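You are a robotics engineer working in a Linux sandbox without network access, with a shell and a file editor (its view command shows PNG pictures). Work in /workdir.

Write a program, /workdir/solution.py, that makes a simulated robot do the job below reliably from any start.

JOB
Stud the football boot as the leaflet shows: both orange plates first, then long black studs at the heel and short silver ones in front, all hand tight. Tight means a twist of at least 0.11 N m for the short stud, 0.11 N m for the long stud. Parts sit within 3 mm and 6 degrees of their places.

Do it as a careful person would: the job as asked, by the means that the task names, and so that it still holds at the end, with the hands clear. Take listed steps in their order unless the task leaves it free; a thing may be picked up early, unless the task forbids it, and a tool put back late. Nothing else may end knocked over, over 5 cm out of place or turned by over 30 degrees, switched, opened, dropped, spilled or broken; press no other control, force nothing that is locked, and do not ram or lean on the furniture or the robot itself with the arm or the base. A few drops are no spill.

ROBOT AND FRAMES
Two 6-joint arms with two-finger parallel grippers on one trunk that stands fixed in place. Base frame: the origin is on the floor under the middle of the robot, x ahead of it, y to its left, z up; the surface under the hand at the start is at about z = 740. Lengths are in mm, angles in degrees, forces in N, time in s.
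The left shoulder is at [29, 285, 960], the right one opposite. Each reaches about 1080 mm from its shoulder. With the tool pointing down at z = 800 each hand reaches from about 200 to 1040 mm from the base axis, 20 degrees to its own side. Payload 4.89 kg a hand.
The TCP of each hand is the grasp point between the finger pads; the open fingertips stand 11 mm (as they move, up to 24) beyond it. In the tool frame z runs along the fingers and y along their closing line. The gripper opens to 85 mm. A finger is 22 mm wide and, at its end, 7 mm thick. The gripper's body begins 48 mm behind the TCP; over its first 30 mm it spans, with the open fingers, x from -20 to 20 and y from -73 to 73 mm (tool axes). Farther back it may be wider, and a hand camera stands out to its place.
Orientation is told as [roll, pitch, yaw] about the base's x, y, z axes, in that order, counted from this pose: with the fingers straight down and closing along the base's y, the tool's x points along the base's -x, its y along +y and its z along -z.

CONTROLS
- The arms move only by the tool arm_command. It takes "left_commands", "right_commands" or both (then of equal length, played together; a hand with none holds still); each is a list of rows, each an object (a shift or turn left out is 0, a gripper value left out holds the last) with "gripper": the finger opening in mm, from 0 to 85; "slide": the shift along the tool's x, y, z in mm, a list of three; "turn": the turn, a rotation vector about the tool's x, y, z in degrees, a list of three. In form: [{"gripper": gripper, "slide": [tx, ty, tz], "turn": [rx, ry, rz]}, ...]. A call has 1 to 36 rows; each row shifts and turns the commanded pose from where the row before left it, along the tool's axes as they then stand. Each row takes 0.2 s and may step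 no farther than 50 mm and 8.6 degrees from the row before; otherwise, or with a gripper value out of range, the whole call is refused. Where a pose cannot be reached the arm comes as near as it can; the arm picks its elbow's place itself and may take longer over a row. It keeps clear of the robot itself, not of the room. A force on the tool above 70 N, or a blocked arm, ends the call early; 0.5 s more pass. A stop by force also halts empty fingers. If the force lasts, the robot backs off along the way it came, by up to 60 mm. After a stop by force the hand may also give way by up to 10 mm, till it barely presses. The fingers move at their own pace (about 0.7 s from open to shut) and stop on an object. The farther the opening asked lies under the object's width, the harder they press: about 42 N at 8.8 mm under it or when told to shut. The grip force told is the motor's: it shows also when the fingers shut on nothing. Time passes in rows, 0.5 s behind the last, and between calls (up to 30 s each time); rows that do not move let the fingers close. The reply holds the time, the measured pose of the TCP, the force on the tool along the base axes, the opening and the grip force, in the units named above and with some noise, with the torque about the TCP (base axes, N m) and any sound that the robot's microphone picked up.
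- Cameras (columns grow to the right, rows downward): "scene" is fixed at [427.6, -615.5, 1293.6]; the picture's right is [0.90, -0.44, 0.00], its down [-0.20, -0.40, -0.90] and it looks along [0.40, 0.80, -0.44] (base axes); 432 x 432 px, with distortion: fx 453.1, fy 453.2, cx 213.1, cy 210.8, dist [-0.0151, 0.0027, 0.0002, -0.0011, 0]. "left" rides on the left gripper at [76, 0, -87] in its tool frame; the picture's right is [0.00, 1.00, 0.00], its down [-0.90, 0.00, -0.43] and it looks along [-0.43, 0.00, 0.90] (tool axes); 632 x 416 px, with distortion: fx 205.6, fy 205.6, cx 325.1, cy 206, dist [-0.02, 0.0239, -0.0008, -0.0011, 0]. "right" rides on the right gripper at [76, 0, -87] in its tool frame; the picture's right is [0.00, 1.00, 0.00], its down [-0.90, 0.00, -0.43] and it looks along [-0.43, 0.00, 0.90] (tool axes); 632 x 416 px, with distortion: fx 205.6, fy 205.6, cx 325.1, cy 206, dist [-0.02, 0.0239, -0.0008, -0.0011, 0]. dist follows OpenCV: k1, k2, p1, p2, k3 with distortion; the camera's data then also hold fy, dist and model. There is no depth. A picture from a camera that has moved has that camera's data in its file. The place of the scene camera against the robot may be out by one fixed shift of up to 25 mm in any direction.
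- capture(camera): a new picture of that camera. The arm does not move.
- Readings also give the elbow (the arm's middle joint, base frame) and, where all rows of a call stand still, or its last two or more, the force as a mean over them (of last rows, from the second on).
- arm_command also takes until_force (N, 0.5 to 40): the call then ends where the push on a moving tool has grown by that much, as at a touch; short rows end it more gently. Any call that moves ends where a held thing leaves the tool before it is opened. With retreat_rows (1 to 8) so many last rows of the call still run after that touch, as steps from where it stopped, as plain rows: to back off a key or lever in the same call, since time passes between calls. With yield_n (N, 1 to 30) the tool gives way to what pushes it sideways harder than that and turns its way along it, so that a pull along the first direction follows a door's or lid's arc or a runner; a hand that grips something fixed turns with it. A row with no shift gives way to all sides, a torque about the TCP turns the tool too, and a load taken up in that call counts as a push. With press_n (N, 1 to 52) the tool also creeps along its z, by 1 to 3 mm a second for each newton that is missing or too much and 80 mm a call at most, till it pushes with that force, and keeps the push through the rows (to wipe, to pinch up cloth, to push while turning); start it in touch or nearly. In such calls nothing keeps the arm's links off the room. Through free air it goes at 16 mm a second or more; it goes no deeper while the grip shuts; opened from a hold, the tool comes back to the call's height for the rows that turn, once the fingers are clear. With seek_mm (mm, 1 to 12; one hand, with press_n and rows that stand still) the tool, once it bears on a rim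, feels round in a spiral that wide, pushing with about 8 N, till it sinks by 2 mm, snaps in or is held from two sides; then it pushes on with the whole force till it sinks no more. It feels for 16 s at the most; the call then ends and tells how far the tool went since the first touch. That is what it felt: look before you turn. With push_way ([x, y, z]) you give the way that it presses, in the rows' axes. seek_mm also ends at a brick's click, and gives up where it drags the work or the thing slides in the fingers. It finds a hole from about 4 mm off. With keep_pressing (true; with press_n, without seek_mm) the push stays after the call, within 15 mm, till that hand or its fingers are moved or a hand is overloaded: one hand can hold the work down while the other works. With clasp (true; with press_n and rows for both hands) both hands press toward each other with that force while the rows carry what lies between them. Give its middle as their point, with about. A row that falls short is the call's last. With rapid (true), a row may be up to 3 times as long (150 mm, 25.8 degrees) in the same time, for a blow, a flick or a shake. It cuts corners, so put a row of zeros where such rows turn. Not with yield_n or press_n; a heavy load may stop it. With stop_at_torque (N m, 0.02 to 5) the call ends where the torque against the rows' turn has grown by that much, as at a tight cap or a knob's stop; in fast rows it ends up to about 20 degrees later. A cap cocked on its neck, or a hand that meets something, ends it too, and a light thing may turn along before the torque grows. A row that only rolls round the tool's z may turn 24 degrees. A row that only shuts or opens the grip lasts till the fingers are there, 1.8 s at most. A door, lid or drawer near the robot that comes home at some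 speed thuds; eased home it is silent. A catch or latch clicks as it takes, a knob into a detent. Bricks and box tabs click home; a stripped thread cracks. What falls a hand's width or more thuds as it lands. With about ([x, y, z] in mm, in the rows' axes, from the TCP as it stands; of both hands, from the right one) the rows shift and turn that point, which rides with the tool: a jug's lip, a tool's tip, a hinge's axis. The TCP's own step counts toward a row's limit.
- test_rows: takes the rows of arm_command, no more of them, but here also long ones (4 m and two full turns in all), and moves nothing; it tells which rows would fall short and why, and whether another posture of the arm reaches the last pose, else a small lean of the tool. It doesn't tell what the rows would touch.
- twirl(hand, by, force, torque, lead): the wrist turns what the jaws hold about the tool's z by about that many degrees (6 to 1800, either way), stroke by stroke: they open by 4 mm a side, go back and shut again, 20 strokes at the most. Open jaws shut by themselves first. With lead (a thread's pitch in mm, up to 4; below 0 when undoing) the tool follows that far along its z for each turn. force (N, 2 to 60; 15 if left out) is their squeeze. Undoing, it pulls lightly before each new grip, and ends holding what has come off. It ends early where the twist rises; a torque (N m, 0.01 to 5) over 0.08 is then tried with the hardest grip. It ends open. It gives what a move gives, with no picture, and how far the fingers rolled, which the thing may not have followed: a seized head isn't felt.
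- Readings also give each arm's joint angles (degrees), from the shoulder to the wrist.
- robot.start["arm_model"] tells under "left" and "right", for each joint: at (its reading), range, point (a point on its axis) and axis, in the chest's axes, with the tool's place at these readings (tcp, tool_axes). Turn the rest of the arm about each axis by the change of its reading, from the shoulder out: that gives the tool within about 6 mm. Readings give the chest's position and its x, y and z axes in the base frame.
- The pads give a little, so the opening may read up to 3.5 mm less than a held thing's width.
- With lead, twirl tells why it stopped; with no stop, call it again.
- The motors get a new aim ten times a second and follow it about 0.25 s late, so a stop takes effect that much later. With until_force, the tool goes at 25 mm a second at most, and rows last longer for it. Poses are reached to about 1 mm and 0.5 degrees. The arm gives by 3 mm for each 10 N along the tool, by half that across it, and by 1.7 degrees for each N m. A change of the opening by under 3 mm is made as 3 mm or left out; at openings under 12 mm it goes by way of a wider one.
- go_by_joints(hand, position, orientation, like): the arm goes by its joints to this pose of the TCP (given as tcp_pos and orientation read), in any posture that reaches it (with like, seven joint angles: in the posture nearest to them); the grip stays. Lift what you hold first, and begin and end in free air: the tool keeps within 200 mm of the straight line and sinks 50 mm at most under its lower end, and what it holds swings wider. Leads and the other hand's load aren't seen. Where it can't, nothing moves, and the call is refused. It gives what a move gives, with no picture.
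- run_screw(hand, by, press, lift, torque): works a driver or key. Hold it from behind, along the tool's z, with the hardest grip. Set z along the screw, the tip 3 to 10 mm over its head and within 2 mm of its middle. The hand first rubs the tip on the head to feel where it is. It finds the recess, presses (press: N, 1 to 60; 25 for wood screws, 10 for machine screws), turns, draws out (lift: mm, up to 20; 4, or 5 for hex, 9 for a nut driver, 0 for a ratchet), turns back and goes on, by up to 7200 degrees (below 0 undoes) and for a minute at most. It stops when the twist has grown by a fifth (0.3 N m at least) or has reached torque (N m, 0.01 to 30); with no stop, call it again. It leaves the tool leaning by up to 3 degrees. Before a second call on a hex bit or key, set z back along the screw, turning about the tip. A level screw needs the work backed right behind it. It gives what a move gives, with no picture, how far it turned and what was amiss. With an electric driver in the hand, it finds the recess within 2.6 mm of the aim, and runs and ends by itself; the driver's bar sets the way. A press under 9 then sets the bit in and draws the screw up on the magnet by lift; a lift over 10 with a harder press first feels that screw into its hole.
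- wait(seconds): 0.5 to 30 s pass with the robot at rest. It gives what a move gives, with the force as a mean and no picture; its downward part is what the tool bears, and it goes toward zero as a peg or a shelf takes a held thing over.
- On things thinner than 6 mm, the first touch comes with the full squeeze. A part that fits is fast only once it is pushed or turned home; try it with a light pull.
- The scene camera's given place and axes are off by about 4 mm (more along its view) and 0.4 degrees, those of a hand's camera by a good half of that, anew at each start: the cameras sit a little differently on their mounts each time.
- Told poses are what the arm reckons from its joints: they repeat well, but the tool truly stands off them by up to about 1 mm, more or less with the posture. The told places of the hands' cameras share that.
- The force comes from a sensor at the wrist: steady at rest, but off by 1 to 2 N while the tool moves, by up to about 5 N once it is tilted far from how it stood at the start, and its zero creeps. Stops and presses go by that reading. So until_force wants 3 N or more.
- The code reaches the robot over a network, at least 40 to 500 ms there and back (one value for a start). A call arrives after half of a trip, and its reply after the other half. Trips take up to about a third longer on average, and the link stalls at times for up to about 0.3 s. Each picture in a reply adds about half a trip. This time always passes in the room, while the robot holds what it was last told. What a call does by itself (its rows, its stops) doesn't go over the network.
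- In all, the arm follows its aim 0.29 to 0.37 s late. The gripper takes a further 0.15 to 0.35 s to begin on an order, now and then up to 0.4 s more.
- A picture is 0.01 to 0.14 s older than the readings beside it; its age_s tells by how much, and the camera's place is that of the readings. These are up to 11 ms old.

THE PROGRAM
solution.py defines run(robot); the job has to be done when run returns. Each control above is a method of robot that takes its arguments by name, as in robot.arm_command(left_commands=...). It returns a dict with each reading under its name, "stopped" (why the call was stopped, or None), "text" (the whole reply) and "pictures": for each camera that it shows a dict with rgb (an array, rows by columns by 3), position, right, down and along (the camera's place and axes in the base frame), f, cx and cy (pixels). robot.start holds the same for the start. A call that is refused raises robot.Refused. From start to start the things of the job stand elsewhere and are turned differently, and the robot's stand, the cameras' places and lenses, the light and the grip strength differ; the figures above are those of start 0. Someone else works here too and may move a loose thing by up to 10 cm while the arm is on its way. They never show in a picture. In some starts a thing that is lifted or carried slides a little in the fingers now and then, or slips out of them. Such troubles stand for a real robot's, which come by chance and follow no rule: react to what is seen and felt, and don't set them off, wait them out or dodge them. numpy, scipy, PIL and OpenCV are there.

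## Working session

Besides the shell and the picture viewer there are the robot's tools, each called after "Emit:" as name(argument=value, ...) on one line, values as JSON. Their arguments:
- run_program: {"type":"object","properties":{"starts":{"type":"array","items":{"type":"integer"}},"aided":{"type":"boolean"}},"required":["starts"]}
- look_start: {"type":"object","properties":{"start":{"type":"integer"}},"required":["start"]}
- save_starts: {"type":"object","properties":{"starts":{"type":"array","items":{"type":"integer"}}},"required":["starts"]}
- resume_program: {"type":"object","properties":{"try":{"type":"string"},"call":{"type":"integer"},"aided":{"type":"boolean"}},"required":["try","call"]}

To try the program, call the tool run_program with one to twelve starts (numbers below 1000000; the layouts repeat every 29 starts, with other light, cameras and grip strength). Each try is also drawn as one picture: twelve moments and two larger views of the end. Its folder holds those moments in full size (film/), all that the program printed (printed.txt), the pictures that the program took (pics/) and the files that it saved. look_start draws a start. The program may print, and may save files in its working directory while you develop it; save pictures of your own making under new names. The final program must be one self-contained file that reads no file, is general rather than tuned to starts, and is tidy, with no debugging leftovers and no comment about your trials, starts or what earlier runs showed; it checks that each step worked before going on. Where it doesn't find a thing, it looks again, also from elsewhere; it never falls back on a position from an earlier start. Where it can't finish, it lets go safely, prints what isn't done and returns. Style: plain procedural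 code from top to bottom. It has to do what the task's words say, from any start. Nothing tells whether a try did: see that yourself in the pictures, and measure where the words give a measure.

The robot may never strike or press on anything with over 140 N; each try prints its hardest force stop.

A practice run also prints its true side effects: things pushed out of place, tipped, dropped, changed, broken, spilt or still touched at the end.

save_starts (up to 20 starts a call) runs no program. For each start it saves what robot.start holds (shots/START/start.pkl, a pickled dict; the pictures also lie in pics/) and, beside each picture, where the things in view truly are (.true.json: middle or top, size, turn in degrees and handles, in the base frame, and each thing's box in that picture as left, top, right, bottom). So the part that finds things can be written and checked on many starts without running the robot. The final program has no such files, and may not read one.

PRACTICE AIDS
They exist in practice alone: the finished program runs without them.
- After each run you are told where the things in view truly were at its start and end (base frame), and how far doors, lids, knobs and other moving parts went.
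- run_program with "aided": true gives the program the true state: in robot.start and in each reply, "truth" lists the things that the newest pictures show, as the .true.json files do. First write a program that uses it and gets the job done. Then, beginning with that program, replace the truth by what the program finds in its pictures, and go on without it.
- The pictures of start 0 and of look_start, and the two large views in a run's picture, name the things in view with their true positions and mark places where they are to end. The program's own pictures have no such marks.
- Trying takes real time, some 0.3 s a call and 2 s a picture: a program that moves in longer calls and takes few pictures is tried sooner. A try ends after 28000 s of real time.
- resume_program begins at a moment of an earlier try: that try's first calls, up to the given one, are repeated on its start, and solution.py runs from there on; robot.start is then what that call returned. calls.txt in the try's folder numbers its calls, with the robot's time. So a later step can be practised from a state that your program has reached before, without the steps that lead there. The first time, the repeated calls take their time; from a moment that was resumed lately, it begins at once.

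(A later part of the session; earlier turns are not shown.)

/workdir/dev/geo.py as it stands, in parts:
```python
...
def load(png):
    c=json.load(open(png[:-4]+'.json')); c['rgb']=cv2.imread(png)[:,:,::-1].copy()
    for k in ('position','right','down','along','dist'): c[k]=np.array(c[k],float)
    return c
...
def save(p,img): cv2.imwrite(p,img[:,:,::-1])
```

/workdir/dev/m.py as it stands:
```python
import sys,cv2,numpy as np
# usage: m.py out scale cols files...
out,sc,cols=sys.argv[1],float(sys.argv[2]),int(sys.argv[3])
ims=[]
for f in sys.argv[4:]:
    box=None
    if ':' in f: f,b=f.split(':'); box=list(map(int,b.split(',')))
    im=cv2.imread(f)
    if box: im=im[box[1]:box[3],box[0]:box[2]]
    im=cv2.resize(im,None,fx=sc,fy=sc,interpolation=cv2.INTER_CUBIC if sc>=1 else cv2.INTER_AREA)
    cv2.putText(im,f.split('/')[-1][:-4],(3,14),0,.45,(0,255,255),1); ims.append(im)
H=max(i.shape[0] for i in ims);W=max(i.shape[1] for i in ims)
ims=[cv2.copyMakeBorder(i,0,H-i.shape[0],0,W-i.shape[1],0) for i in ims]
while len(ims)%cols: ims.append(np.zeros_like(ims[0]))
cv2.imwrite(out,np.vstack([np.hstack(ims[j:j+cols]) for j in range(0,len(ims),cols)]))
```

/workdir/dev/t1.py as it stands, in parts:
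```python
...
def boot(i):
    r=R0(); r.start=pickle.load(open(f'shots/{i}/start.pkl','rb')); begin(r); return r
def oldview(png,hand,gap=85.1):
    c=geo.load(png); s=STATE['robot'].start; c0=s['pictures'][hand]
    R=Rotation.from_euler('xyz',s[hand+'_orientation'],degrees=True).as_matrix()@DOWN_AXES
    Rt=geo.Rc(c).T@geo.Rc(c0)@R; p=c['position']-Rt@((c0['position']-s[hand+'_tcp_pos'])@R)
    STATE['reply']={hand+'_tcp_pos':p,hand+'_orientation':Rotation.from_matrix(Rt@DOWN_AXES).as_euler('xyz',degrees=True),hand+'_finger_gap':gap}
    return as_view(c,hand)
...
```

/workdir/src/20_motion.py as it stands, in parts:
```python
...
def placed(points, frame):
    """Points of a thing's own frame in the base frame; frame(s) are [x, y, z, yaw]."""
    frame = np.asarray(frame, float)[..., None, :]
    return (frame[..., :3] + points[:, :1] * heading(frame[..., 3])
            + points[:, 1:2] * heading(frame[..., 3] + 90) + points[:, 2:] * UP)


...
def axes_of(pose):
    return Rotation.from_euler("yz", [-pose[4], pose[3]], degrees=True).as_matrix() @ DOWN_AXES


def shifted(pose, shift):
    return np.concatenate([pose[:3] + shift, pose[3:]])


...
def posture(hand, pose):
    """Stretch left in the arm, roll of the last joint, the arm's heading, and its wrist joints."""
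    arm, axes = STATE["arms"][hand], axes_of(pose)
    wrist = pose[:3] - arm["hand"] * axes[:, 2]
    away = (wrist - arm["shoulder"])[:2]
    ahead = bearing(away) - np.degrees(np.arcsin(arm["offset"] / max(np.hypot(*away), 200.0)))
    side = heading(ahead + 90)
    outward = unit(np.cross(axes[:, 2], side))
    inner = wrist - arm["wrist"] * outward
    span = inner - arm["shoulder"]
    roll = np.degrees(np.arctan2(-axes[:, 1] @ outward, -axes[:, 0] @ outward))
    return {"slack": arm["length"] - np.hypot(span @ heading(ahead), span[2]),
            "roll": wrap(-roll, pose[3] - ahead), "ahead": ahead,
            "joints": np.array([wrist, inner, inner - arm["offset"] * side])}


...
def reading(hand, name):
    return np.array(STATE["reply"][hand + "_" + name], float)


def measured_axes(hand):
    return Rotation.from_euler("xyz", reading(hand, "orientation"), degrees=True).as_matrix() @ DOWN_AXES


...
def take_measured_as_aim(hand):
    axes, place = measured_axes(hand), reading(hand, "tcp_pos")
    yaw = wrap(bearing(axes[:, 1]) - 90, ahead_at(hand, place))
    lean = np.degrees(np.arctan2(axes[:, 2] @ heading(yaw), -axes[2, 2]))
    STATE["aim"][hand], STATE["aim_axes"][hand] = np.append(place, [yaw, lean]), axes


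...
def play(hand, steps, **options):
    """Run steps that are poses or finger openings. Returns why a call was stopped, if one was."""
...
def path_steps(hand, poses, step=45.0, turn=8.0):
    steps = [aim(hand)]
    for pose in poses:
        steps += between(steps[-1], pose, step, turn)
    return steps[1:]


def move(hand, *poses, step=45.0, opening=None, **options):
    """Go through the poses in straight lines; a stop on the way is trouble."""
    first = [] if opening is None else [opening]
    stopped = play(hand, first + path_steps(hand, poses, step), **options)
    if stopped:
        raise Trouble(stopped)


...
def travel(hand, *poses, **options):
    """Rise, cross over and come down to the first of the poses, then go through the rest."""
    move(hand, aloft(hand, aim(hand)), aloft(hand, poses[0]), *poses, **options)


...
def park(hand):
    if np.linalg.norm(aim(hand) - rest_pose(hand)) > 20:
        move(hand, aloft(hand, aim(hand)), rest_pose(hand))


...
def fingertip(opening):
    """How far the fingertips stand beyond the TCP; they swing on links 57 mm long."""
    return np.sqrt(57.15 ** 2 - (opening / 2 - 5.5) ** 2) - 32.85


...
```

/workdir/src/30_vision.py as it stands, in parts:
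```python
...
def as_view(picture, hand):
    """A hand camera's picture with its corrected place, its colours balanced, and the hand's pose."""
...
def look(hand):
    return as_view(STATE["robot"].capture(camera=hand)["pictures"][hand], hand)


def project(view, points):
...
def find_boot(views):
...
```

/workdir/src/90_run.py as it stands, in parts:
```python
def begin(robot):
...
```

```bash
cd /workdir; sed -i 's/"roll": wrap(-roll, pose\[3\] - ahead)/"roll": wrap(roll, pose[3] - ahead)/' src/20_motion.py
cat > dev/log.py <<'EOF'


# ---- dev logging
import json, time
np.set_printoptions(precision=1, suppress=True, linewidth=200)
LOG = open("log.txt", "w")
def log(*a):
    print(*a, file=LOG); LOG.flush()
def r1(v, n=1): return np.round(np.array(v, float), n).tolist()
class Logged:
    def __init__(self, robot):
        self.robot, self.start, self.Refused, self.n = robot, robot.start, robot.Refused, 0
    def capture(self, camera):
        r = self.robot.capture(camera=camera); self.n += 1
        self.truth = r.get("truth", [])
        rec = {k: v for k, v in r.items() if k not in ("pictures", "text")}
        rec["shift"] = {h: STATE["camera_shift"][h].tolist() for h in HANDS}
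        rec["last"] = {k: v for k, v in STATE["reply"].items() if k not in ("pictures", "text", "truth")}
        json.dump(rec, open("rec_%03d.json" % self.n, "w"), default=lambda o: np.array(o).tolist())
        log("#%d capture" % self.n, camera)
        return r
    def __getattr__(self, name):
        def call(**kw):
            r = getattr(self.robot, name)(**kw); self.n += 1
            for h in HANDS:
                if h + "_commands" in kw or kw.get("hand") == h:
                    log("#%d t%.1f %s n%d" % (self.n, r["t"], h[0], len(kw.get(h + "_commands", []))),
                        {k: v for k, v in kw.items() if "commands" not in k} or "", r1(r[h + "_tcp_pos"]), r1(r[h + "_orientation"]),
                        "F", r1(r[h + "_ft_force"]), "T", r1(r[h + "_ft_torque"], 3), "g", r[h + "_finger_gap"], r[h + "_grasp_force"],
                        ("STOP " + r["stopped"][:150]) if r["stopped"] else "")
            for l in r["text"].split("\n"):
                if any(w in l.lower() for w in ("sound", "heard", "click", "thud", "crack", "seek", "sank", "short")): log("    >>", l[:260])
            return r
        return call
def tru(hand, name, near=None):
    STATE["robot"].capture(camera=hand)
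    out = [t for t in STATE["robot"].truth if name in t["name"] and (near is None or np.linalg.norm(np.array(t["centre"]) - near) < 30)]
    for t in out: log("   truth", t["name"], t["centre"], t.get("yaw"), t.get("tilt"), t.get("foot_top_z"))
    return out
EOF
cat > dev/e2.py <<'EOF'
def holding(point, yaw, lean, offset):
    pose = np.append(point, [yaw, lean])
    return shifted(pose, -axes_of(pose) @ offset)
def settle(hand, pose):
    move(hand, pose, step=10)
    play(hand, [pose]); take_measured_as_aim(hand); move(hand, pose)
def touch_down(hand, pose, force=4):
    return play(hand, path_steps(hand, [pose], step=1.5), until_force=force)
def run(robot):
    begin(Logged(robot)); h = "left"
    park("right")
    move(h, np.array([825, 90, 985, 0, 0.]))
    v = look(h); boot = find_boot([v]); log("boot left", r1(boot, 2))
    STATE["boot"] = boot
    # forefoot plate
    yaw = -87.0; off = np.array([0, 0, fingertip(8) + 7.5])
    pick = holding(np.array([739, 244, 760.]), yaw, 0, off)
    travel(h, shifted(pick, 40 * UP), opening=30); look(h)
    settle(h, shifted(pick, 15 * UP)); look(h)
    touch_down(h, pick); look(h); play(h, [0]); look(h)
    move(h, shifted(pick, 20 * UP), step=10); tru(h, "forefoot")
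    c = placed(np.array([[0, -2.7, 0.]]), boot)[0]; c[2] = SOLE
    put = holding(c, boot[3], 0, off); log("slack", posture(h, put))
    for lean in (0,):
        travel(h, shifted(put, 15 * UP)); tru(h, "forefoot")
EOF
cat src/*.py dev/log.py dev/e2.py > solution.py
python3 - <<'EOF'
exec(open('/workdir/dev/t1.py').read().split("if __name__")[0])
boot(0)
print(posture('right',np.array([810,-40,923,-157.2,0]))['roll'])
for y in (-11,0,50): print(posture('left',np.array([836,y,921,-90,0]))['slack'],posture('left',np.array([836,y,921,-90,15]))['slack'],posture('right',np.array([739,244,791,90,0]))['slack'],posture('right',np.array([739,244,791,90,15]))['slack'])
EOF
```

```text
-174.90608437850528
13.5567604410694 45.29750879847438 -26.391145752029615 17.28226103595955
18.732375245726075 49.818029022664746 -26.391145752029615 17.28226103595955
40.90341548563481 68.84353568419704 -26.391145752029615 17.28226103595955
```

```bash
cd /workdir; python3 - <<'EOF'
s=open('dev/e2.py').read()
s=s.split("    for lean in (0,):")[0]+'''    travel(h, shifted(put, 25 * UP)); look(h)
    settle(h, shifted(put, 10 * UP)); tru(h, "forefoot")
    log(touch_down(h, shifted(put, -3 * UP))); play(h, [aim(h)] * 2); tru(h, "forefoot")
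    play(h, [30]); move(h, np.array([825, 40, 985, 0, 0.])) if False else travel(h, np.array([815, 40, 975, 0, 0.])); tru(h, "forefoot")
    # heel plate
    off = np.array([0, 0, fingertip(44) + 1.0])
    pick = holding(np.array([842, 251, 760.]), -87 + 90, 0, off)
    travel(h, shifted(pick, 40 * UP), opening=62); look(h)
    settle(h, shifted(pick, 12 * UP)); look(h)
    touch_down(h, pick); look(h); play(h, [0]); look(h)
    move(h, shifted(pick, 20 * UP), step=10); tru(h, "heel")
    c = placed(np.array([[-144, 2., 0.]]), boot)[0]; c[2] = SOLE
    put = holding(c, boot[3] + 90, 0, off)
    travel(h, shifted(put, 25 * UP)); look(h)
    settle(h, shifted(put, 10 * UP)); tru(h, "heel")
    log(touch_down(h, shifted(put, -3 * UP))); play(h, [aim(h)] * 2); tru(h, "heel")
    play(h, [60]); travel(h, np.array([825, 90, 985, 0, 0.])); tru(h, "plate")
    park(h)
'''
open('dev/e2.py','w').write(s)
EOF
cat src/*.py dev/log.py dev/e2.py > solution.py
```

```text
(no output)
```

Emit:
run_program(starts=[0], aided=true)

```text
start 0: the program ran to its end; ended at 78 s after 52 calls; force stops 0; side effects: none; picture: runs/010_start0/film.png
truly, at the start (base frame, mm): forefoot plate middle [739.0, 244.0, 768.0], turned -87.0 degrees; heel plate middle [842.0, 251.0, 762.0], turned -87.0 degrees; short stud middle [746.0, -61.0, 765.0], turned -101.0 degrees; short stud middle [727.0, -159.0, 765.0], turned -101.0 degrees; short stud middle [897.0, -141.0, 750.0], turned 120.0 degrees; short stud middle [789.0, -120.0, 765.0], turned -101.0 degrees; long stud middle [736.0, -110.0, 768.0], turned -101.0 degrees; long stud middle [779.0, -169.0, 768.0], turned -101.0 degrees; stud holder middle [763.0, -115.0, 750.0], turned -101.0 degrees
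truly, at the end (base frame, mm): forefoot plate middle [834.0, -11.0, 903.0], turned -90.0 degrees; heel plate middle [838.0, 133.0, 893.0], turned -90.0 degrees; short stud middle [746.0, -61.0, 765.0], turned -101.0 degrees; short stud middle [727.0, -159.0, 765.0], turned -101.0 degrees; short stud middle [897.0, -141.0, 750.0], turned 120.0 degrees; short stud middle [789.0, -120.0, 765.0], turned -101.0 degrees; long stud middle [736.0, -110.0, 768.0], turned -101.0 degrees; long stud middle [779.0, -169.0, 768.0], turned -101.0 degrees
```

```bash
cd /workdir; d=$(ls -d runs/* | tail -1); echo $d; cut -c1-230 $d/log.txt
```

```text
runs/010_start0
#1 t2.3 r n6  [499.6, -398.8, 1080.7] [0.2, -0.1, 0.0] F [-0.8, -0.1, 1.3] T [0.02, -0.09, 0.0] g 85.1 0.0 
#2 t4.8 l n8  [825.3, 89.2, 985.3] [0.0, 0.0, -0.1] F [0.0, -0.7, 0.8] T [0.08, -0.01, 0.01] g 85.1 0.1 
#3 capture left
boot left [836.77, -11.8, 0.0, -89.93]
#4 t10.2 l n16  [739.9, 243.9, 832.3] [-0.1, -0.2, -87.3] F [0.8, -0.8, -0.2] T [0.1, 0.1, 0.01] g 29.5 0.0 
#5 capture left
#6 t12.2 l n3  [739.9, 243.9, 807.5] [0.0, -0.2, -87.3] F [0.0, -0.7, -0.2] T [0.09, -0.02, 0.01] g 29.5 0.1 
#7 t13.3 l n1  [739.8, 244.0, 807.2] [0.0, -0.2, -87.3] F [0.0, -0.3, -0.1] T [0.04, 0.0, 0.01] g 29.5 0.0 
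#8 t14.5 l n1  [738.4, 243.6, 807.2] [0.3, 0.2, -86.8] F [0.3, -0.9, -0.6] T [0.11, 0.04, 0.01] g 29.5 0.1 
#9 capture left
#10 t17.9 l n10 {'until_force': 4} [738.6, 244.0, 791.9] [0.2, 0.2, -86.8] F [0.2, -0.6, 0.1] T [0.07, 0.03, 0.02] g 29.5 0.0 
#11 capture left
#12 t20.3 l n1  [738.5, 243.7, 791.0] [0.2, 0.3, -86.8] F [-0.3, -0.9, 0.0] T [0.12, -0.03, 0.01] g 10.1 41.2 
#13 capture left
#14 t22.2 l n2  [738.4, 243.8, 811.4] [0.2, 0.2, -86.8] F [-0.2, -1.2, -0.3] T [0.17, -0.02, 0.0] g 10.1 41.7 
#15 capture left
   truth forefoot plate [738.0, 244.0, 789.0] -87.0 0 [781.0, 797.0]
slack {'slack': np.float64(14.631075539291487), 'roll': np.float64(-69.47789478818407), 'ahead': np.float64(-20.451241643575642), 'joints': array([[ 834.1,  -11.8, 1163.8],
       [ 740.4,   23.1, 1163.8],
       [ 787.2,  148.7, 1163.8]])}
#16 t25.9 l n11  [835.5, -12.5, 945.5] [-0.1, 0.2, -89.9] F [-0.1, -0.6, -0.3] T [0.08, -0.02, 0.01] g 10.1 41.6 
#17 capture left
#18 t27.7 l n2  [835.2, -12.6, 931.0] [-0.1, 0.2, -89.9] F [-0.3, -0.5, -0.2] T [0.06, -0.06, 0.01] g 10.1 41.6 
#19 t28.9 l n1  [835.1, -12.5, 930.6] [-0.1, 0.2, -89.9] F [-0.1, -0.7, 0.0] T [0.09, -0.02, 0.02] g 10.1 42.0 
#20 t30.0 l n1  [834.1, -11.9, 931.7] [-0.1, 0.2, -89.9] F [0.6, -0.8, 0.3] T [0.13, 0.08, 0.02] g 10.1 42.0 
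#21 capture left
   truth forefoot plate [834.0, -11.0, 908.0] -90.0 0 [900.0, 917.0]
#22 t33.0 l n9 {'until_force': 4} [833.7, -11.7, 925.8] [0.3, 0.1, -89.9] F [-0.5, -0.5, 0.3] T [0.08, -0.03, 0.02] g 10.1 41.9 STOP stopped in row 8 (left hand): the force on the tool changed by as much as was asked; the commande
stopped in row 8 (left hand): the force on the tool changed by as much as was asked; the commanded pose now lies on the row's line, as far along as the tool got
#23 t34.6 l n2  [834.1, -11.9, 925.8] [0.0, 0.3, -89.8] F [-0.3, -0.3, -0.4] T [0.05, -0.02, 0.01] g 10.1 41.9 
#24 capture left
   truth forefoot plate [834.0, -11.0, 903.0] -90.0 0 [895.0, 911.0]
#25 t36.9 l n1  [833.8, -11.9, 925.8] [-0.2, 0.3, -89.9] F [-0.3, -0.2, -0.2] T [0.03, -0.04, 0.01] g 29.5 0.0 
#26 t40.6 l n14  [815.8, 39.4, 974.6] [-0.2, 0.2, 0.1] F [-0.2, -0.8, -0.6] T [0.12, -0.04, 0.0] g 29.5 0.0 
#27 capture left
   truth forefoot plate [834.0, -11.0, 903.0] -90.0 0 [895.0, 911.0]
#28 t44.8 l n11  [841.5, 250.7, 822.4] [-0.1, 0.1, 3.3] F [-0.9, -0.8, -0.4] T [0.12, -0.12, 0.0] g 61.6 0.1 
#29 capture left
#30 t46.9 l n3  [841.3, 250.5, 794.3] [-0.1, 0.2, 3.3] F [0.3, -0.6, 0.0] T [0.1, 0.04, 0.02] g 61.6 0.1 
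#31 t48.0 l n1  [841.4, 250.6, 794.3] [-0.1, 0.1, 3.3] F [0.6, -1.0, 0.2] T [0.14, 0.08, 0.02] g 61.6 0.1 
#32 t49.1 l n1  [841.7, 251.6, 795.6] [-0.1, 0.1, 2.7] F [0.7, -0.8, 0.1] T [0.11, 0.09, 0.0] g 61.6 0.1 
#33 capture left
#34 t52.2 l n8 {'until_force': 4} [841.8, 251.1, 783.1] [-0.1, 0.1, 2.8] F [-0.1, -1.3, -0.4] T [0.19, -0.02, 0.03] g 61.6 0.0 
#35 capture left
#36 t54.8 l n1  [841.8, 251.1, 783.4] [-0.1, 0.1, 2.8] F [-0.1, -1.0, -0.3] T [0.17, -0.02, 0.02] g 43.9 41.1 
#37 capture left
#38 t56.7 l n2  [841.7, 251.3, 802.9] [-0.1, 0.1, 2.8] F [-0.3, -1.0, 0.3] T [0.13, -0.06, -0.02] g 43.9 40.9 
#39 capture left
   truth heel plate [842.0, 251.0, 782.0] -87.0 0 [780.0, 785.0]
#40 t59.9 l n8  [838.3, 132.4, 937.5] [0.1, 0.0, 0.0] F [-0.9, -1.2, -0.6] T [0.17, -0.12, 0.0] g 43.9 41.7 
#41 capture left
#42 t61.8 l n2  [838.6, 132.4, 922.9] [0.1, 0.0, 0.0] F [-0.1, -1.3, -0.3] T [0.2, -0.02, 0.01] g 43.9 41.1 
#43 t62.9 l n1  [838.6, 132.5, 922.9] [0.1, 0.0, 0.0] F [-0.2, -1.7, -0.1] T [0.24, -0.02, 0.01] g 43.9 41.0 
#44 t64.0 l n1  [838.6, 132.4, 922.9] [0.1, 0.0, 0.0] F [-0.1, -1.5, 0.0] T [0.21, -0.03, 0.0] g 43.9 41.6 
#45 capture left
   truth heel plate [839.0, 133.0, 902.0] -90.0 1 [899.0, 905.0]
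#46 t67.4 l n9 {'until_force': 4} [838.4, 132.5, 913.7] [0.0, 0.1, 0.0] F [-0.4, -0.7, 0.4] T [0.11, -0.06, 0.02] g 43.9 41.2 STOP stopped in row 9 (left hand): the force on the tool changed by as much as was asked; the commanded 
stopped in row 9 (left hand): the force on the tool changed by as much as was asked; the commanded pose now lies on the row's line, as far along as the tool got
#47 t68.7 l n2  [838.3, 132.4, 913.7] [0.1, 0.0, 0.0] F [-0.6, -1.0, 0.2] T [0.12, -0.08, 0.01] g 43.9 41.2 
#48 capture left
   truth heel plate [838.0, 133.0, 893.0] -90.0 1 [890.0, 896.0]
#49 t70.8 l n1  [838.3, 132.4, 913.7] [0.1, 0.0, 0.0] F [-0.7, -1.1, 0.0] T [0.15, -0.09, 0.02] g 60.5 0.1 
#50 t72.7 l n5  [825.0, 89.9, 984.2] [0.1, 0.0, 0.0] F [0.0, -0.9, -0.7] T [0.14, 0.0, 0.01] g 60.5 0.1 
#51 capture left
   truth forefoot plate [834.0, -11.0, 903.0] -90.0 0 [895.0, 911.0]
   truth heel plate [838.0, 133.0, 893.0] -90.0 0 [890.0, 895.0]
   truth plate rest [784.0, 248.0, 750.0] -87.0 0 [740.0, 760.0]
#52 t77.4 l n12  [501.2, 398.8, 1079.4] [0.0, 0.0, -0.1] F [-0.2, -0.9, 0.4] T [0.12, -0.04, -0.01] g 60.5 0.1 
```

```bash
cd /workdir; p=runs/010_start0/pics; python3 dev/m.py v/a.png 2 2 $p/005_left.png:165,90,485,340 $p/013_left.png:165,90,485,340 $p/024_left.png:165,90,485,340 $p/051_left.png:125,60,445,310 $p/048_left.png:165,90,485,340 $p/027_left.png:125,60,445,310
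```

```text
[ WARN:0@0.006] global loadsave.cpp:275 findDecoder imread_('runs/010_start0/pics/005_left.png'): can't open/read file: check file path/integrity
Traceback (most recent call last):
  File "/workdir/dev/m.py", line 9, in <module>
    if box: im=im[box[1]:box[3],box[0]:box[2]]
               ~~^^^^^^^^^^^^^^^^^^^^^^^^^^^^^
TypeError: 'NoneType' object is not subscriptable
```

View /workdir/v/a.png

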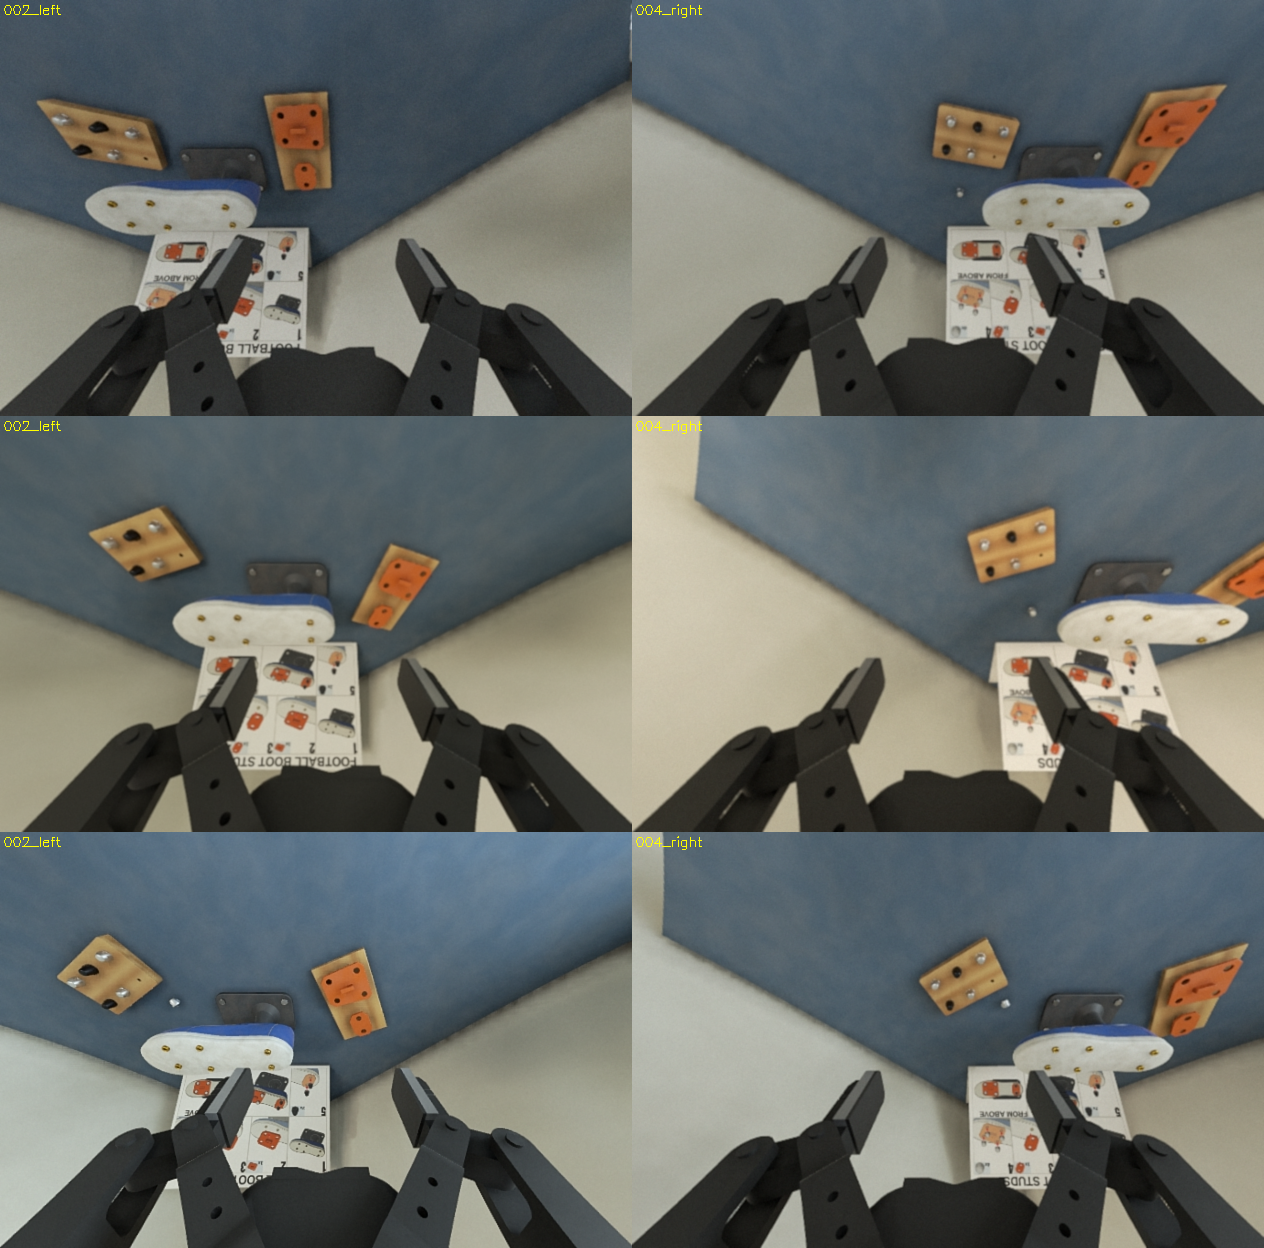

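```bash
cd /workdir; ls runs/010_start0/pics | grep png | tr '\n' ' '; head -12 runs/010_start0/calls.txt | cut -c1-100; ls runs/010_start0 | head -30 | tr '\n' ' '
```

```text
000_left.png 000_right.png 000_scene.png 003_left.png 007_left.png 011_left.png 014_left.png 016_left.png 018_left.png 021_left.png 025_left.png 029_left.png 033_left.png 035_left.png 040_left.png 043_left.png 045_left.png 047_left.png 050_left.png 054_left.png 058_left.png 062_left.png 1 2.3 s arm_command
2 4.8 s arm_command
3 5.1 s capture
4 10.2 s arm_command
5 10.5 s capture
6 12.2 s arm_command
7 13.3 s arm_command
8 14.5 s arm_command
9 14.8 s capture
10 17.9 s arm_command
11 18.2 s capture
12 20.3 s arm_command
calls.txt film film.png log.txt pics printed.txt rec_003.json rec_005.json rec_009.json rec_011.json rec_013.json rec_015.json rec_017.json rec_021.json rec_024.json rec_027.json rec_029.json rec_033.json rec_035.json rec_037.json rec_039.json rec_041.json rec_045.json rec_048.json rec_051.json solution.py 
```

```bash
cd /workdir; python3 - <<'EOF'
s=open('dev/log.py').read()
a=s.index('        rec = {k'); b=s.index('        log("#%d capture"')
s=s[:a]+'''        rec = {"picture": r["pictures"][camera], "hand": camera, "truth": self.truth,
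               "reply": {k: v for k, v in STATE["reply"].items() if k not in ("pictures", "text", "truth")},
               "now": {k: v for k, v in r.items() if k not in ("pictures", "text", "truth")},
               "state": {k: v for k, v in STATE.items() if k not in ("robot", "reply")}}
        pickle.dump(rec, open("v_%03d.pkl" % self.n, "wb"))
        cv2.imwrite("v_%03d.png" % self.n, rec["picture"]["rgb"][..., ::-1])
'''+s[b:]
s=s.replace("import json, time","import pickle, time")
open('dev/log.py','w').write(s)
EOF
p=runs/010_start0/pics; python3 dev/m.py v/a.png 2 2 $p/007_left.png:165,90,485,340 $p/016_left.png:165,90,485,340 $p/029_left.png:165,90,485,340 $p/062_left.png:125,60,445,310 $p/058_left.png:165,90,485,340 $p/033_left.png:125,60,445,310
```

```text
(no output)
```

View /workdir/v/a.png

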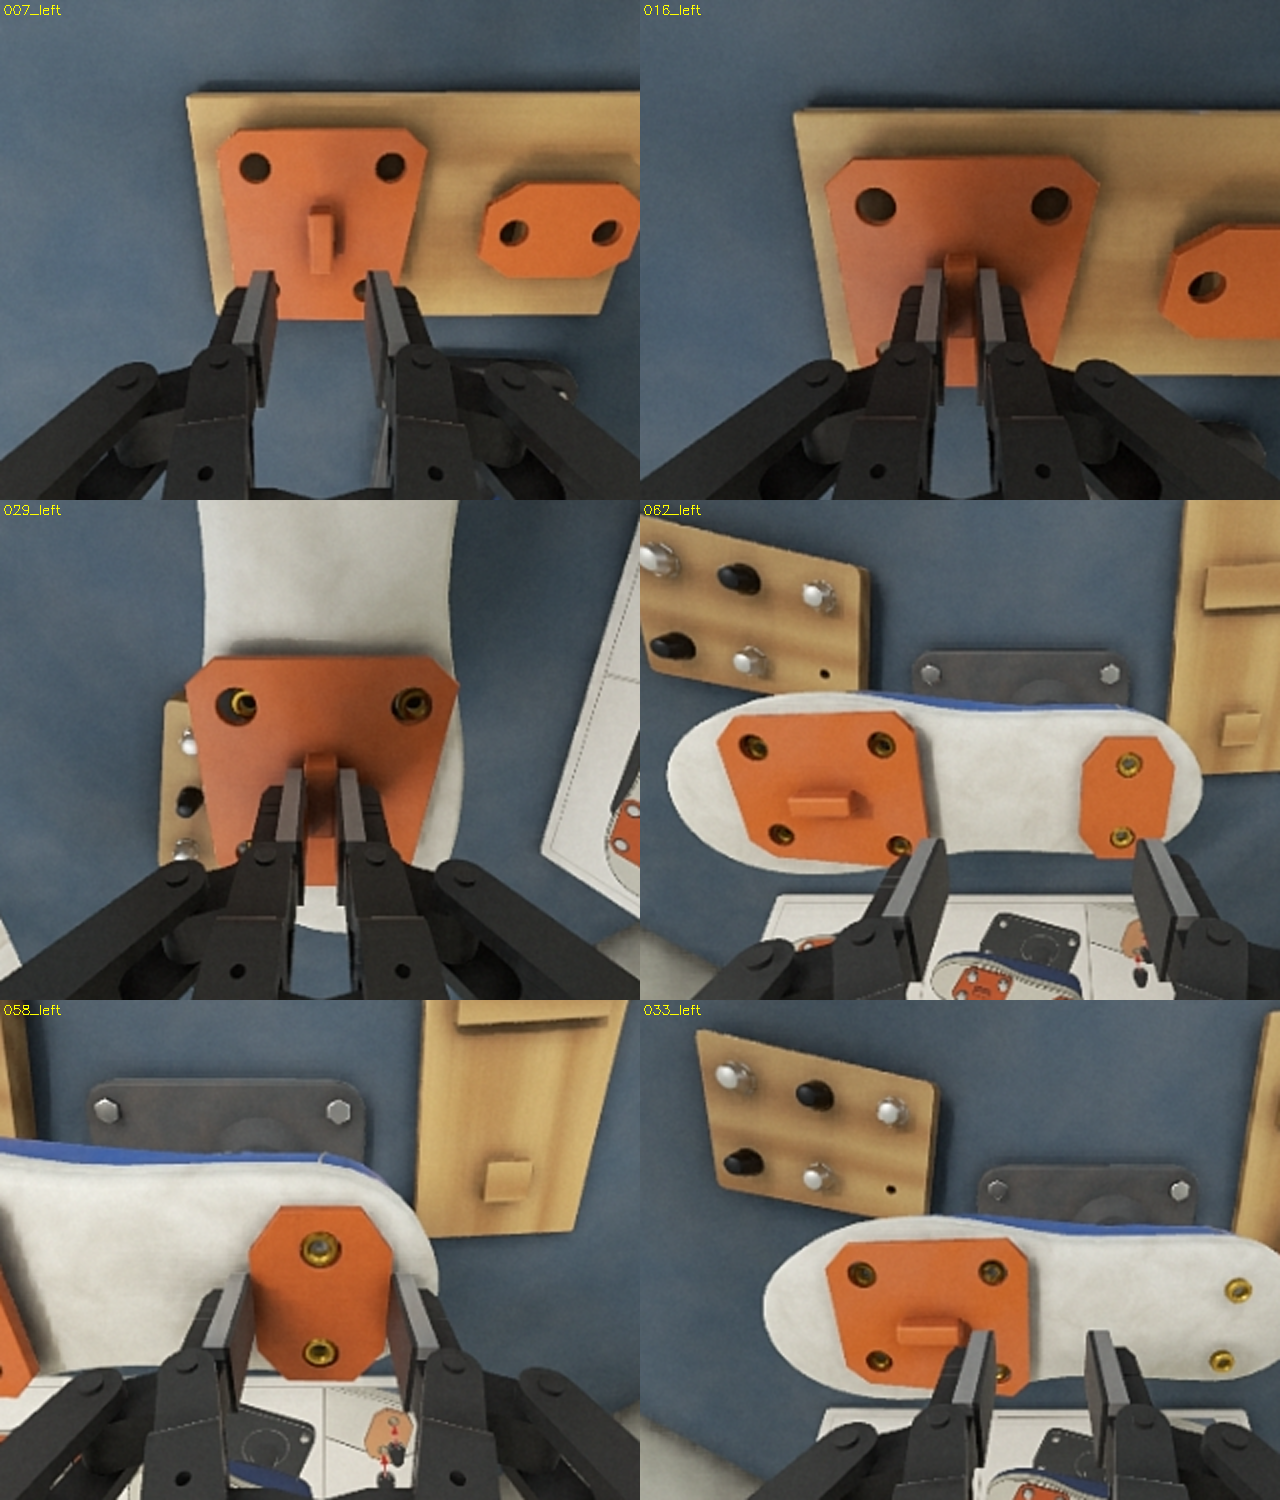

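```bash
cd /workdir; cat > dev/t2.py <<'EOF'
exec(open('/workdir/dev/t1.py').read().split("if __name__")[0])
def rect(view, frame, z, half, res=0.2):
    xs=np.arange(-half[0],half[0]+1e-6,res); ys=np.arange(half[1],-half[1]-1e-6,-res)
    X,Y=np.meshgrid(xs,ys); P=placed(np.c_[X.ravel(),Y.ravel(),0*X.ravel()],[frame[0],frame[1],z,frame[3]])
    uv=project(view,P).reshape(*X.shape,2).astype(np.float32)
    im=cv2.remap(view['rgb'],uv[...,0],uv[...,1],cv2.INTER_CUBIC).clip(0,255).astype(np.uint8)
    return im
def grid(im,half,res=0.2,step=10):
    im=im.copy()
    for x in range(-(half[0]//step)*step,half[0]+1,step):
        for y in range(-(half[1]//step)*step,half[1]+1,step):
            cv2.drawMarker(im,(int(round((x+half[0])/res)),int(round((half[1]-y)/res))),(0,255,255) if x or y else (255,0,255),0,5)
    return im
def loadv(f):
    r=pickle.load(open(f,'rb')); STATE.update(r['state']); STATE['reply']=r['reply']; v=as_view(r['picture'],r['hand']); v['truth']=r['truth']; return v
EOF
python3 - <<'EOF'
exec(open('/workdir/dev/t2.py').read())
boot(0); p='runs/010_start0/pics/%03d_left.png'
H=(55,55)
ims=[grid(rect(oldview(p%7,'left',29.5),[739,244,0,-87],765,H),H),grid(rect(oldview(p%11,'left',29.5),[739,244,0,-87],765,H),H),
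 grid(rect(oldview(p%62,'left',60),[834,-11,0,-90],900,H),H),grid(rect(oldview(p%35,'left',62),[842,251,0,-87],765,H),H)]
geo.save('v/a.png',np.vstack([np.hstack(ims[:2]),np.hstack(ims[2:])]))
EOF
```

```text
(no output)
```

View /workdir/v/a.png

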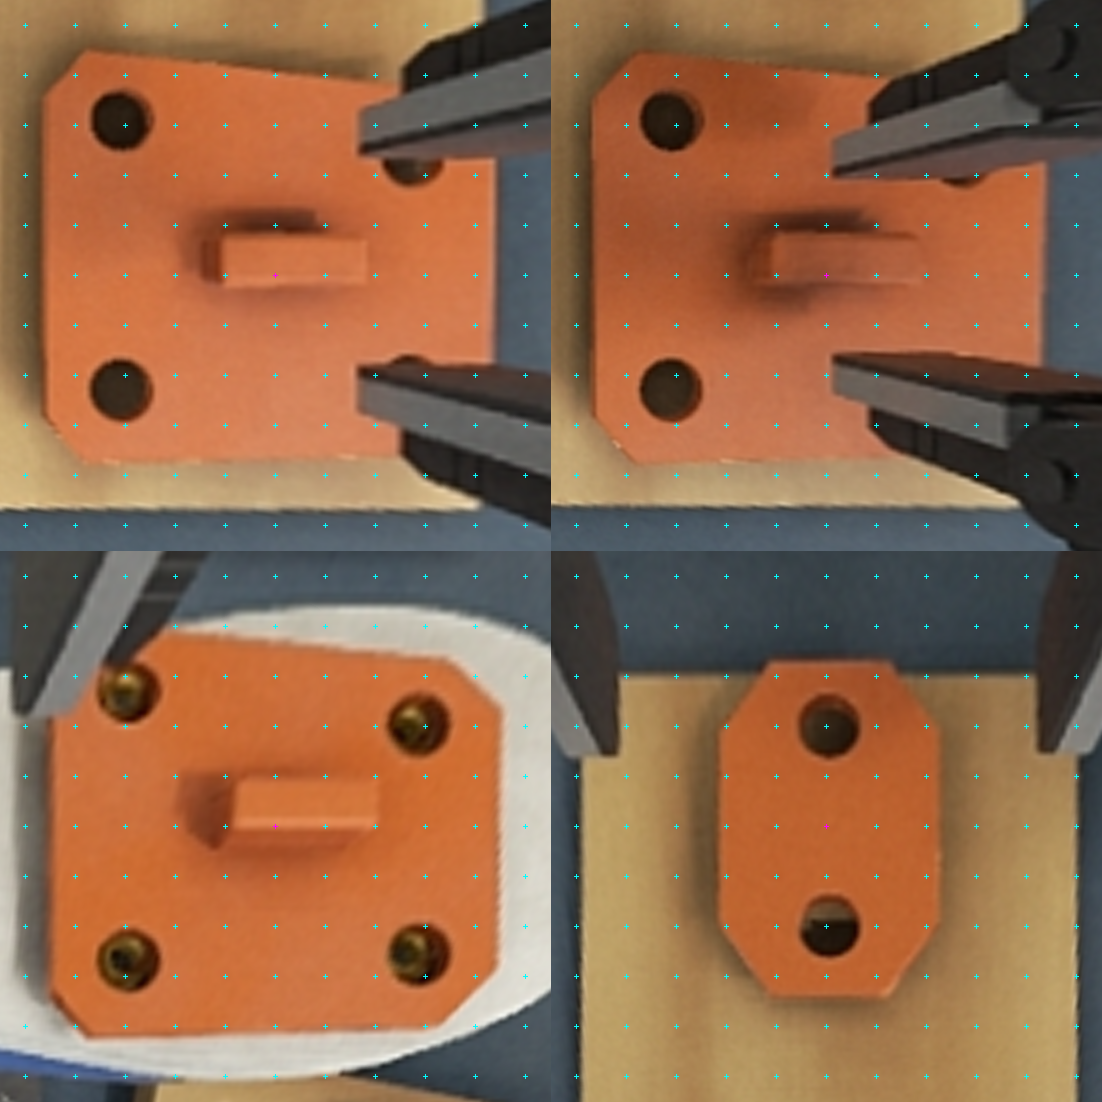

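```bash
cd /workdir; python3 - <<'EOF'
exec(open('/workdir/dev/t2.py').read())
boot(0); p='runs/010_start0/pics/%03d_left.png'
print(STATE['camera_shift'])
for n,g in ((3,85),(7,29.5),(11,29.5),(16,10),(35,62),(62,60)):
    v=oldview(p%n,'left',g); c=geo.load(p%n)
    print(n,v['tcp'],(c['position']-v['tcp'])@v['tool'],project(v,v['tcp']+v['tool']@[0,0,24]),project(v,v['tcp']+v['tool']@[0,0,84]),c['cx'],c['f'], c['position'],c['right'])
EOF
```

```text
{'left': array([ 3.53,  1.03, -3.75]), 'right': array([ 2.03, -0.38, -3.56])}
3 [825.12  89.92 984.74] [ 74.24  -0.98 -87.93] [325.14 236.39] [325.18 200.18] 325.1 205.6 [ 750.8   89.2 1072.6] [ 0.  1. -0.]
7 [742.13 244.71 832.2 ] [ 74.24  -0.98 -87.93] [325.13 236.38] [325.17 200.18] 325.1 205.6 [737.6 319.2 919.8] [ 1.    0.05 -0.  ]
11 [740.86 244.57 807.11] [ 74.25  -0.98 -87.92] [325.14 236.4 ] [325.18 200.19] 325.1 205.6 [735.3 318.3 895.3] [1.   0.06 0.  ]
16 [740.82 244.28 791.3 ] [ 74.24  -0.98 -87.93] [325.14 236.37] [325.19 200.17] 325.1 205.6 [735.3 318.  879.5] [1.   0.06 0.  ]
35 [841.24 250.84 821.99] [ 74.24  -0.98 -87.92] [325.13 236.39] [325.18 200.18] 325.1 205.6 [767.4 245.8 910.1] [-0.06  1.   -0.  ]
62 [824.71  90.24 984.47] [ 74.24  -0.98 -87.93] [325.13 236.38] [325.18 200.18] 325.1 205.6 [ 750.6   89.2 1072.5] [-0.  1. -0.]
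```

```bash
cd /workdir; python3 - <<'EOF'
exec(open('/workdir/dev/t2.py').read())
rows=[]
for i in range(29):
    r=boot(i); row=[]
    for h in HANDS:
        c=r.start['pictures'][h]; A=measured_axes(h); told=(c['position']-reading(h,'tcp_pos'))@A
        Rt=np.array([c['right'],c['down'],c['along']])@A
        th=np.radians(25.5); N=np.array([[0,1,0],[-np.cos(th),0,-np.sin(th)],[-np.sin(th),0,np.cos(th)]])
        rv=Rotation.from_matrix(Rt.T@N).as_rotvec(degrees=True)
        row+=[*told,*(told+STATE['camera_shift'][h]),*rv]
    rows.append(row)
rows=np.array(rows); np.set_printoptions(precision=1); print(rows[:14]); np.set_printoptions(precision=2); print(rows.mean(0)); print(rows.std(0))
print(r.start['pictures']['left']['right'],r.start['pictures']['left']['position'])
import json
# told camera pose against told TCP in run 010
recs=sorted(glob.glob('runs/010_start0/rec_*.json')); pics=sorted(glob.glob('runs/010_start0/pics/*_left.png'))[1:]
for f,p in zip(recs,pics):
    d=json.load(open(f)); c=geo.load(p); STATE['reply']=d if 'left_tcp_pos' in d else d['last']; A=measured_axes('left')
    Rt=geo.Rc(c)@A
    print('left_tcp_pos' in d, reading('left','orientation'),(c['position']-reading('left','tcp_pos'))@A, c['position']-reading('left','tcp_pos')-A@[76,0,-87],Rotation.from_matrix(Rt.T@N).as_rotvec(degrees=True))
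EOF
```

```text
[[ 74.2  -1.  -87.9  77.8   0.  -91.7   0.   -0.   -0.   75.9   1.9 -87.4  77.9   1.5 -91.    0.1   0.   -0. ]
 [ 75.5  -1.4 -88.1  76.9  -0.6 -87.   -0.   -0.    0.1  74.1   1.1 -87.6  76.7   0.9 -86.1  -0.   -0.    0.1]
 [ 74.9   0.4 -87.4  73.7   2.6 -85.   -0.   -0.1  -0.1  76.7   0.3 -87.2  76.    1.7 -90.   -0.1  -0.   -0.1]
 [ 76.7   0.3 -87.6  74.   -3.1 -83.9  -0.1   0.   -0.   75.3  -0.9 -86.9  75.3   0.9 -87.2  -0.1   0.   -0.1]
 [ 75.2   0.9 -87.4  76.9  -2.  -89.5  -0.    0.   -0.   76.9   0.1 -87.   75.6  -0.7 -88.3   0.   -0.   -0. ]
 [ 74.7   0.3 -87.5  74.7  -1.6 -85.7  -0.1   0.1  -0.   76.9   1.2 -87.2  76.3   0.9 -85.8  -0.1   0.    0. ]
 [ 75.   -0.3 -87.8  75.7   0.2 -86.8  -0.1  -0.    0.   76.    1.6 -87.5  76.3  -0.5 -91.5  -0.1  -0.   -0. ]
 [ 74.5  -0.2 -87.6  70.3  -1.  -81.6  -0.1   0.1  -0.1  76.3   1.4 -87.3  73.9  -0.7 -87.   -0.1   0.1  -0. ]
 [ 74.2  -0.1 -88.   75.2   0.2 -89.4   0.    0.   -0.   76.7   1.5 -87.6  73.3  -1.  -85.2   0.    0.1  -0.1]
 [ 75.2   1.  -87.7  76.4  -1.1 -82.7  -0.   -0.    0.1  77.   -0.2 -87.5  73.3  -0.1 -88.3  -0.1   0.    0.1]
 [ 76.5  -1.4 -88.1  75.5   0.7 -89.2   0.1   0.   -0.1  73.8   0.2 -87.6  76.2  -1.1 -89.3   0.1  -0.1  -0.1]
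 [ 75.3   1.  -87.9  74.5   0.2 -88.2  -0.    0.   -0.   77.2   0.5 -87.6  76.8   0.5 -88.5   0.    0.    0. ]
 [ 75.8  -0.9 -87.7  74.3   1.5 -86.    0.   -0.    0.1  74.7   0.7 -87.5  77.7  -1.7 -90.3  -0.   -0.    0. ]
 [ 76.4  -1.3 -87.8  74.5   2.4 -84.7  -0.   -0.   -0.1  73.7   0.1 -87.4  75.3   0.9 -88.2  -0.1   0.   -0.1]]
[ 75.59  -0.05 -87.82  75.23   0.05 -86.5   -0.01   0.01  -0.    75.8    0.16 -87.39  75.58  -0.01 -87.83  -0.01  -0.    -0.01]
[0.78 0.93 0.25 2.04 1.6  2.55 0.07 0.04 0.06 1.16 1.08 0.2  1.61 1.19 2.04 0.06 0.05 0.07]
[-0.  1. -0.] [ 459.9  165.5 1207.8]
False [ 0.   0.  -0.1] [ 74.5   -0.13 -87.3 ] [ 1.5  -0.13  0.3 ] [ 0.12 -0.05  0.  ]
False [ -0.1  -0.2 -87.3] [ 75.02   1.1  -87.76] [ 1.14 -0.93  0.77] [-0.08 -0.05 -0.01]
False [  0.3   0.2 -86.8] [ 75.06   1.53 -87.83] [ 1.58 -0.85  0.84] [ 0.07  0.01 -0.03]
False [  0.2   0.2 -86.8] [ 74.58   1.15 -88.14] [ 1.23 -1.36  1.14] [-0.   -0.   -0.04]
False [  0.2   0.3 -86.8] [ 74.83   1.26 -88.11] [ 1.32 -1.11  1.1 ] [-0.   -0.09 -0.04]
False [  0.2   0.2 -86.8] [ 74.77   1.27 -88.44] [ 1.33 -1.16  1.44] [-0.01 -0.01 -0.03]
False [ -0.1   0.2 -89.9] [ 74.61   0.98 -87.84] [ 0.98 -1.4   0.84] [ 0.04 -0.   -0.08]
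False [ -0.1   0.2 -89.9] [ 74.91   1.08 -87.94] [ 1.08 -1.1   0.94] [ 0.02 -0.01 -0.08]
False [  0.    0.3 -89.8] [ 75.16   1.46 -88.11] [ 1.46 -0.84  1.1 ] [ 0.18 -0.08  0.03]
False [-0.2  0.2  0.1] [ 74.41  -0.58 -87.94] [ 1.6  -0.57  0.94] [ 0.04  0.03 -0.02]
False [-0.1  0.1  3.3] [ 74.41  -0.78 -87.57] [ 1.63 -0.69  0.57] [ 0.07  0.05 -0.  ]
False [-0.1  0.1  2.7] [ 74.27  -0.86 -87.67] [ 1.77 -0.78  0.67] [ 0.09  0.06 -0.08]
False [-0.1  0.1  2.8] [ 74.46  -0.52 -88.17] [ 1.56 -0.45  1.17] [0.08 0.04 0.02]
False [-0.1  0.1  2.8] [ 74.46  -0.52 -87.97] [ 1.56 -0.45  0.97] [0.09 0.04 0.02]
False [-0.1  0.1  2.8] [ 74.27  -0.73 -88.27] [ 1.76 -0.65  1.27] [0.09 0.06 0.  ]
False [0.1 0.  0. ] [ 74.    -0.35 -88.1 ] [ 2.   -0.35  1.1 ] [ 0.11  0.07 -0.03]
False [0.1 0.  0. ] [ 74.6   -0.45 -88.1 ] [ 1.4  -0.45  1.1 ] [ 0.1   0.06 -0.01]
False [0.1 0.  0. ] [ 74.3   -0.75 -87.7 ] [ 1.7  -0.75  0.7 ] [ 0.11  0.08 -0.  ]
False [0.1 0.  0. ] [ 74.4   -0.55 -88.3 ] [ 1.6  -0.55  1.3 ] [ 0.1   0.08 -0.01]
```

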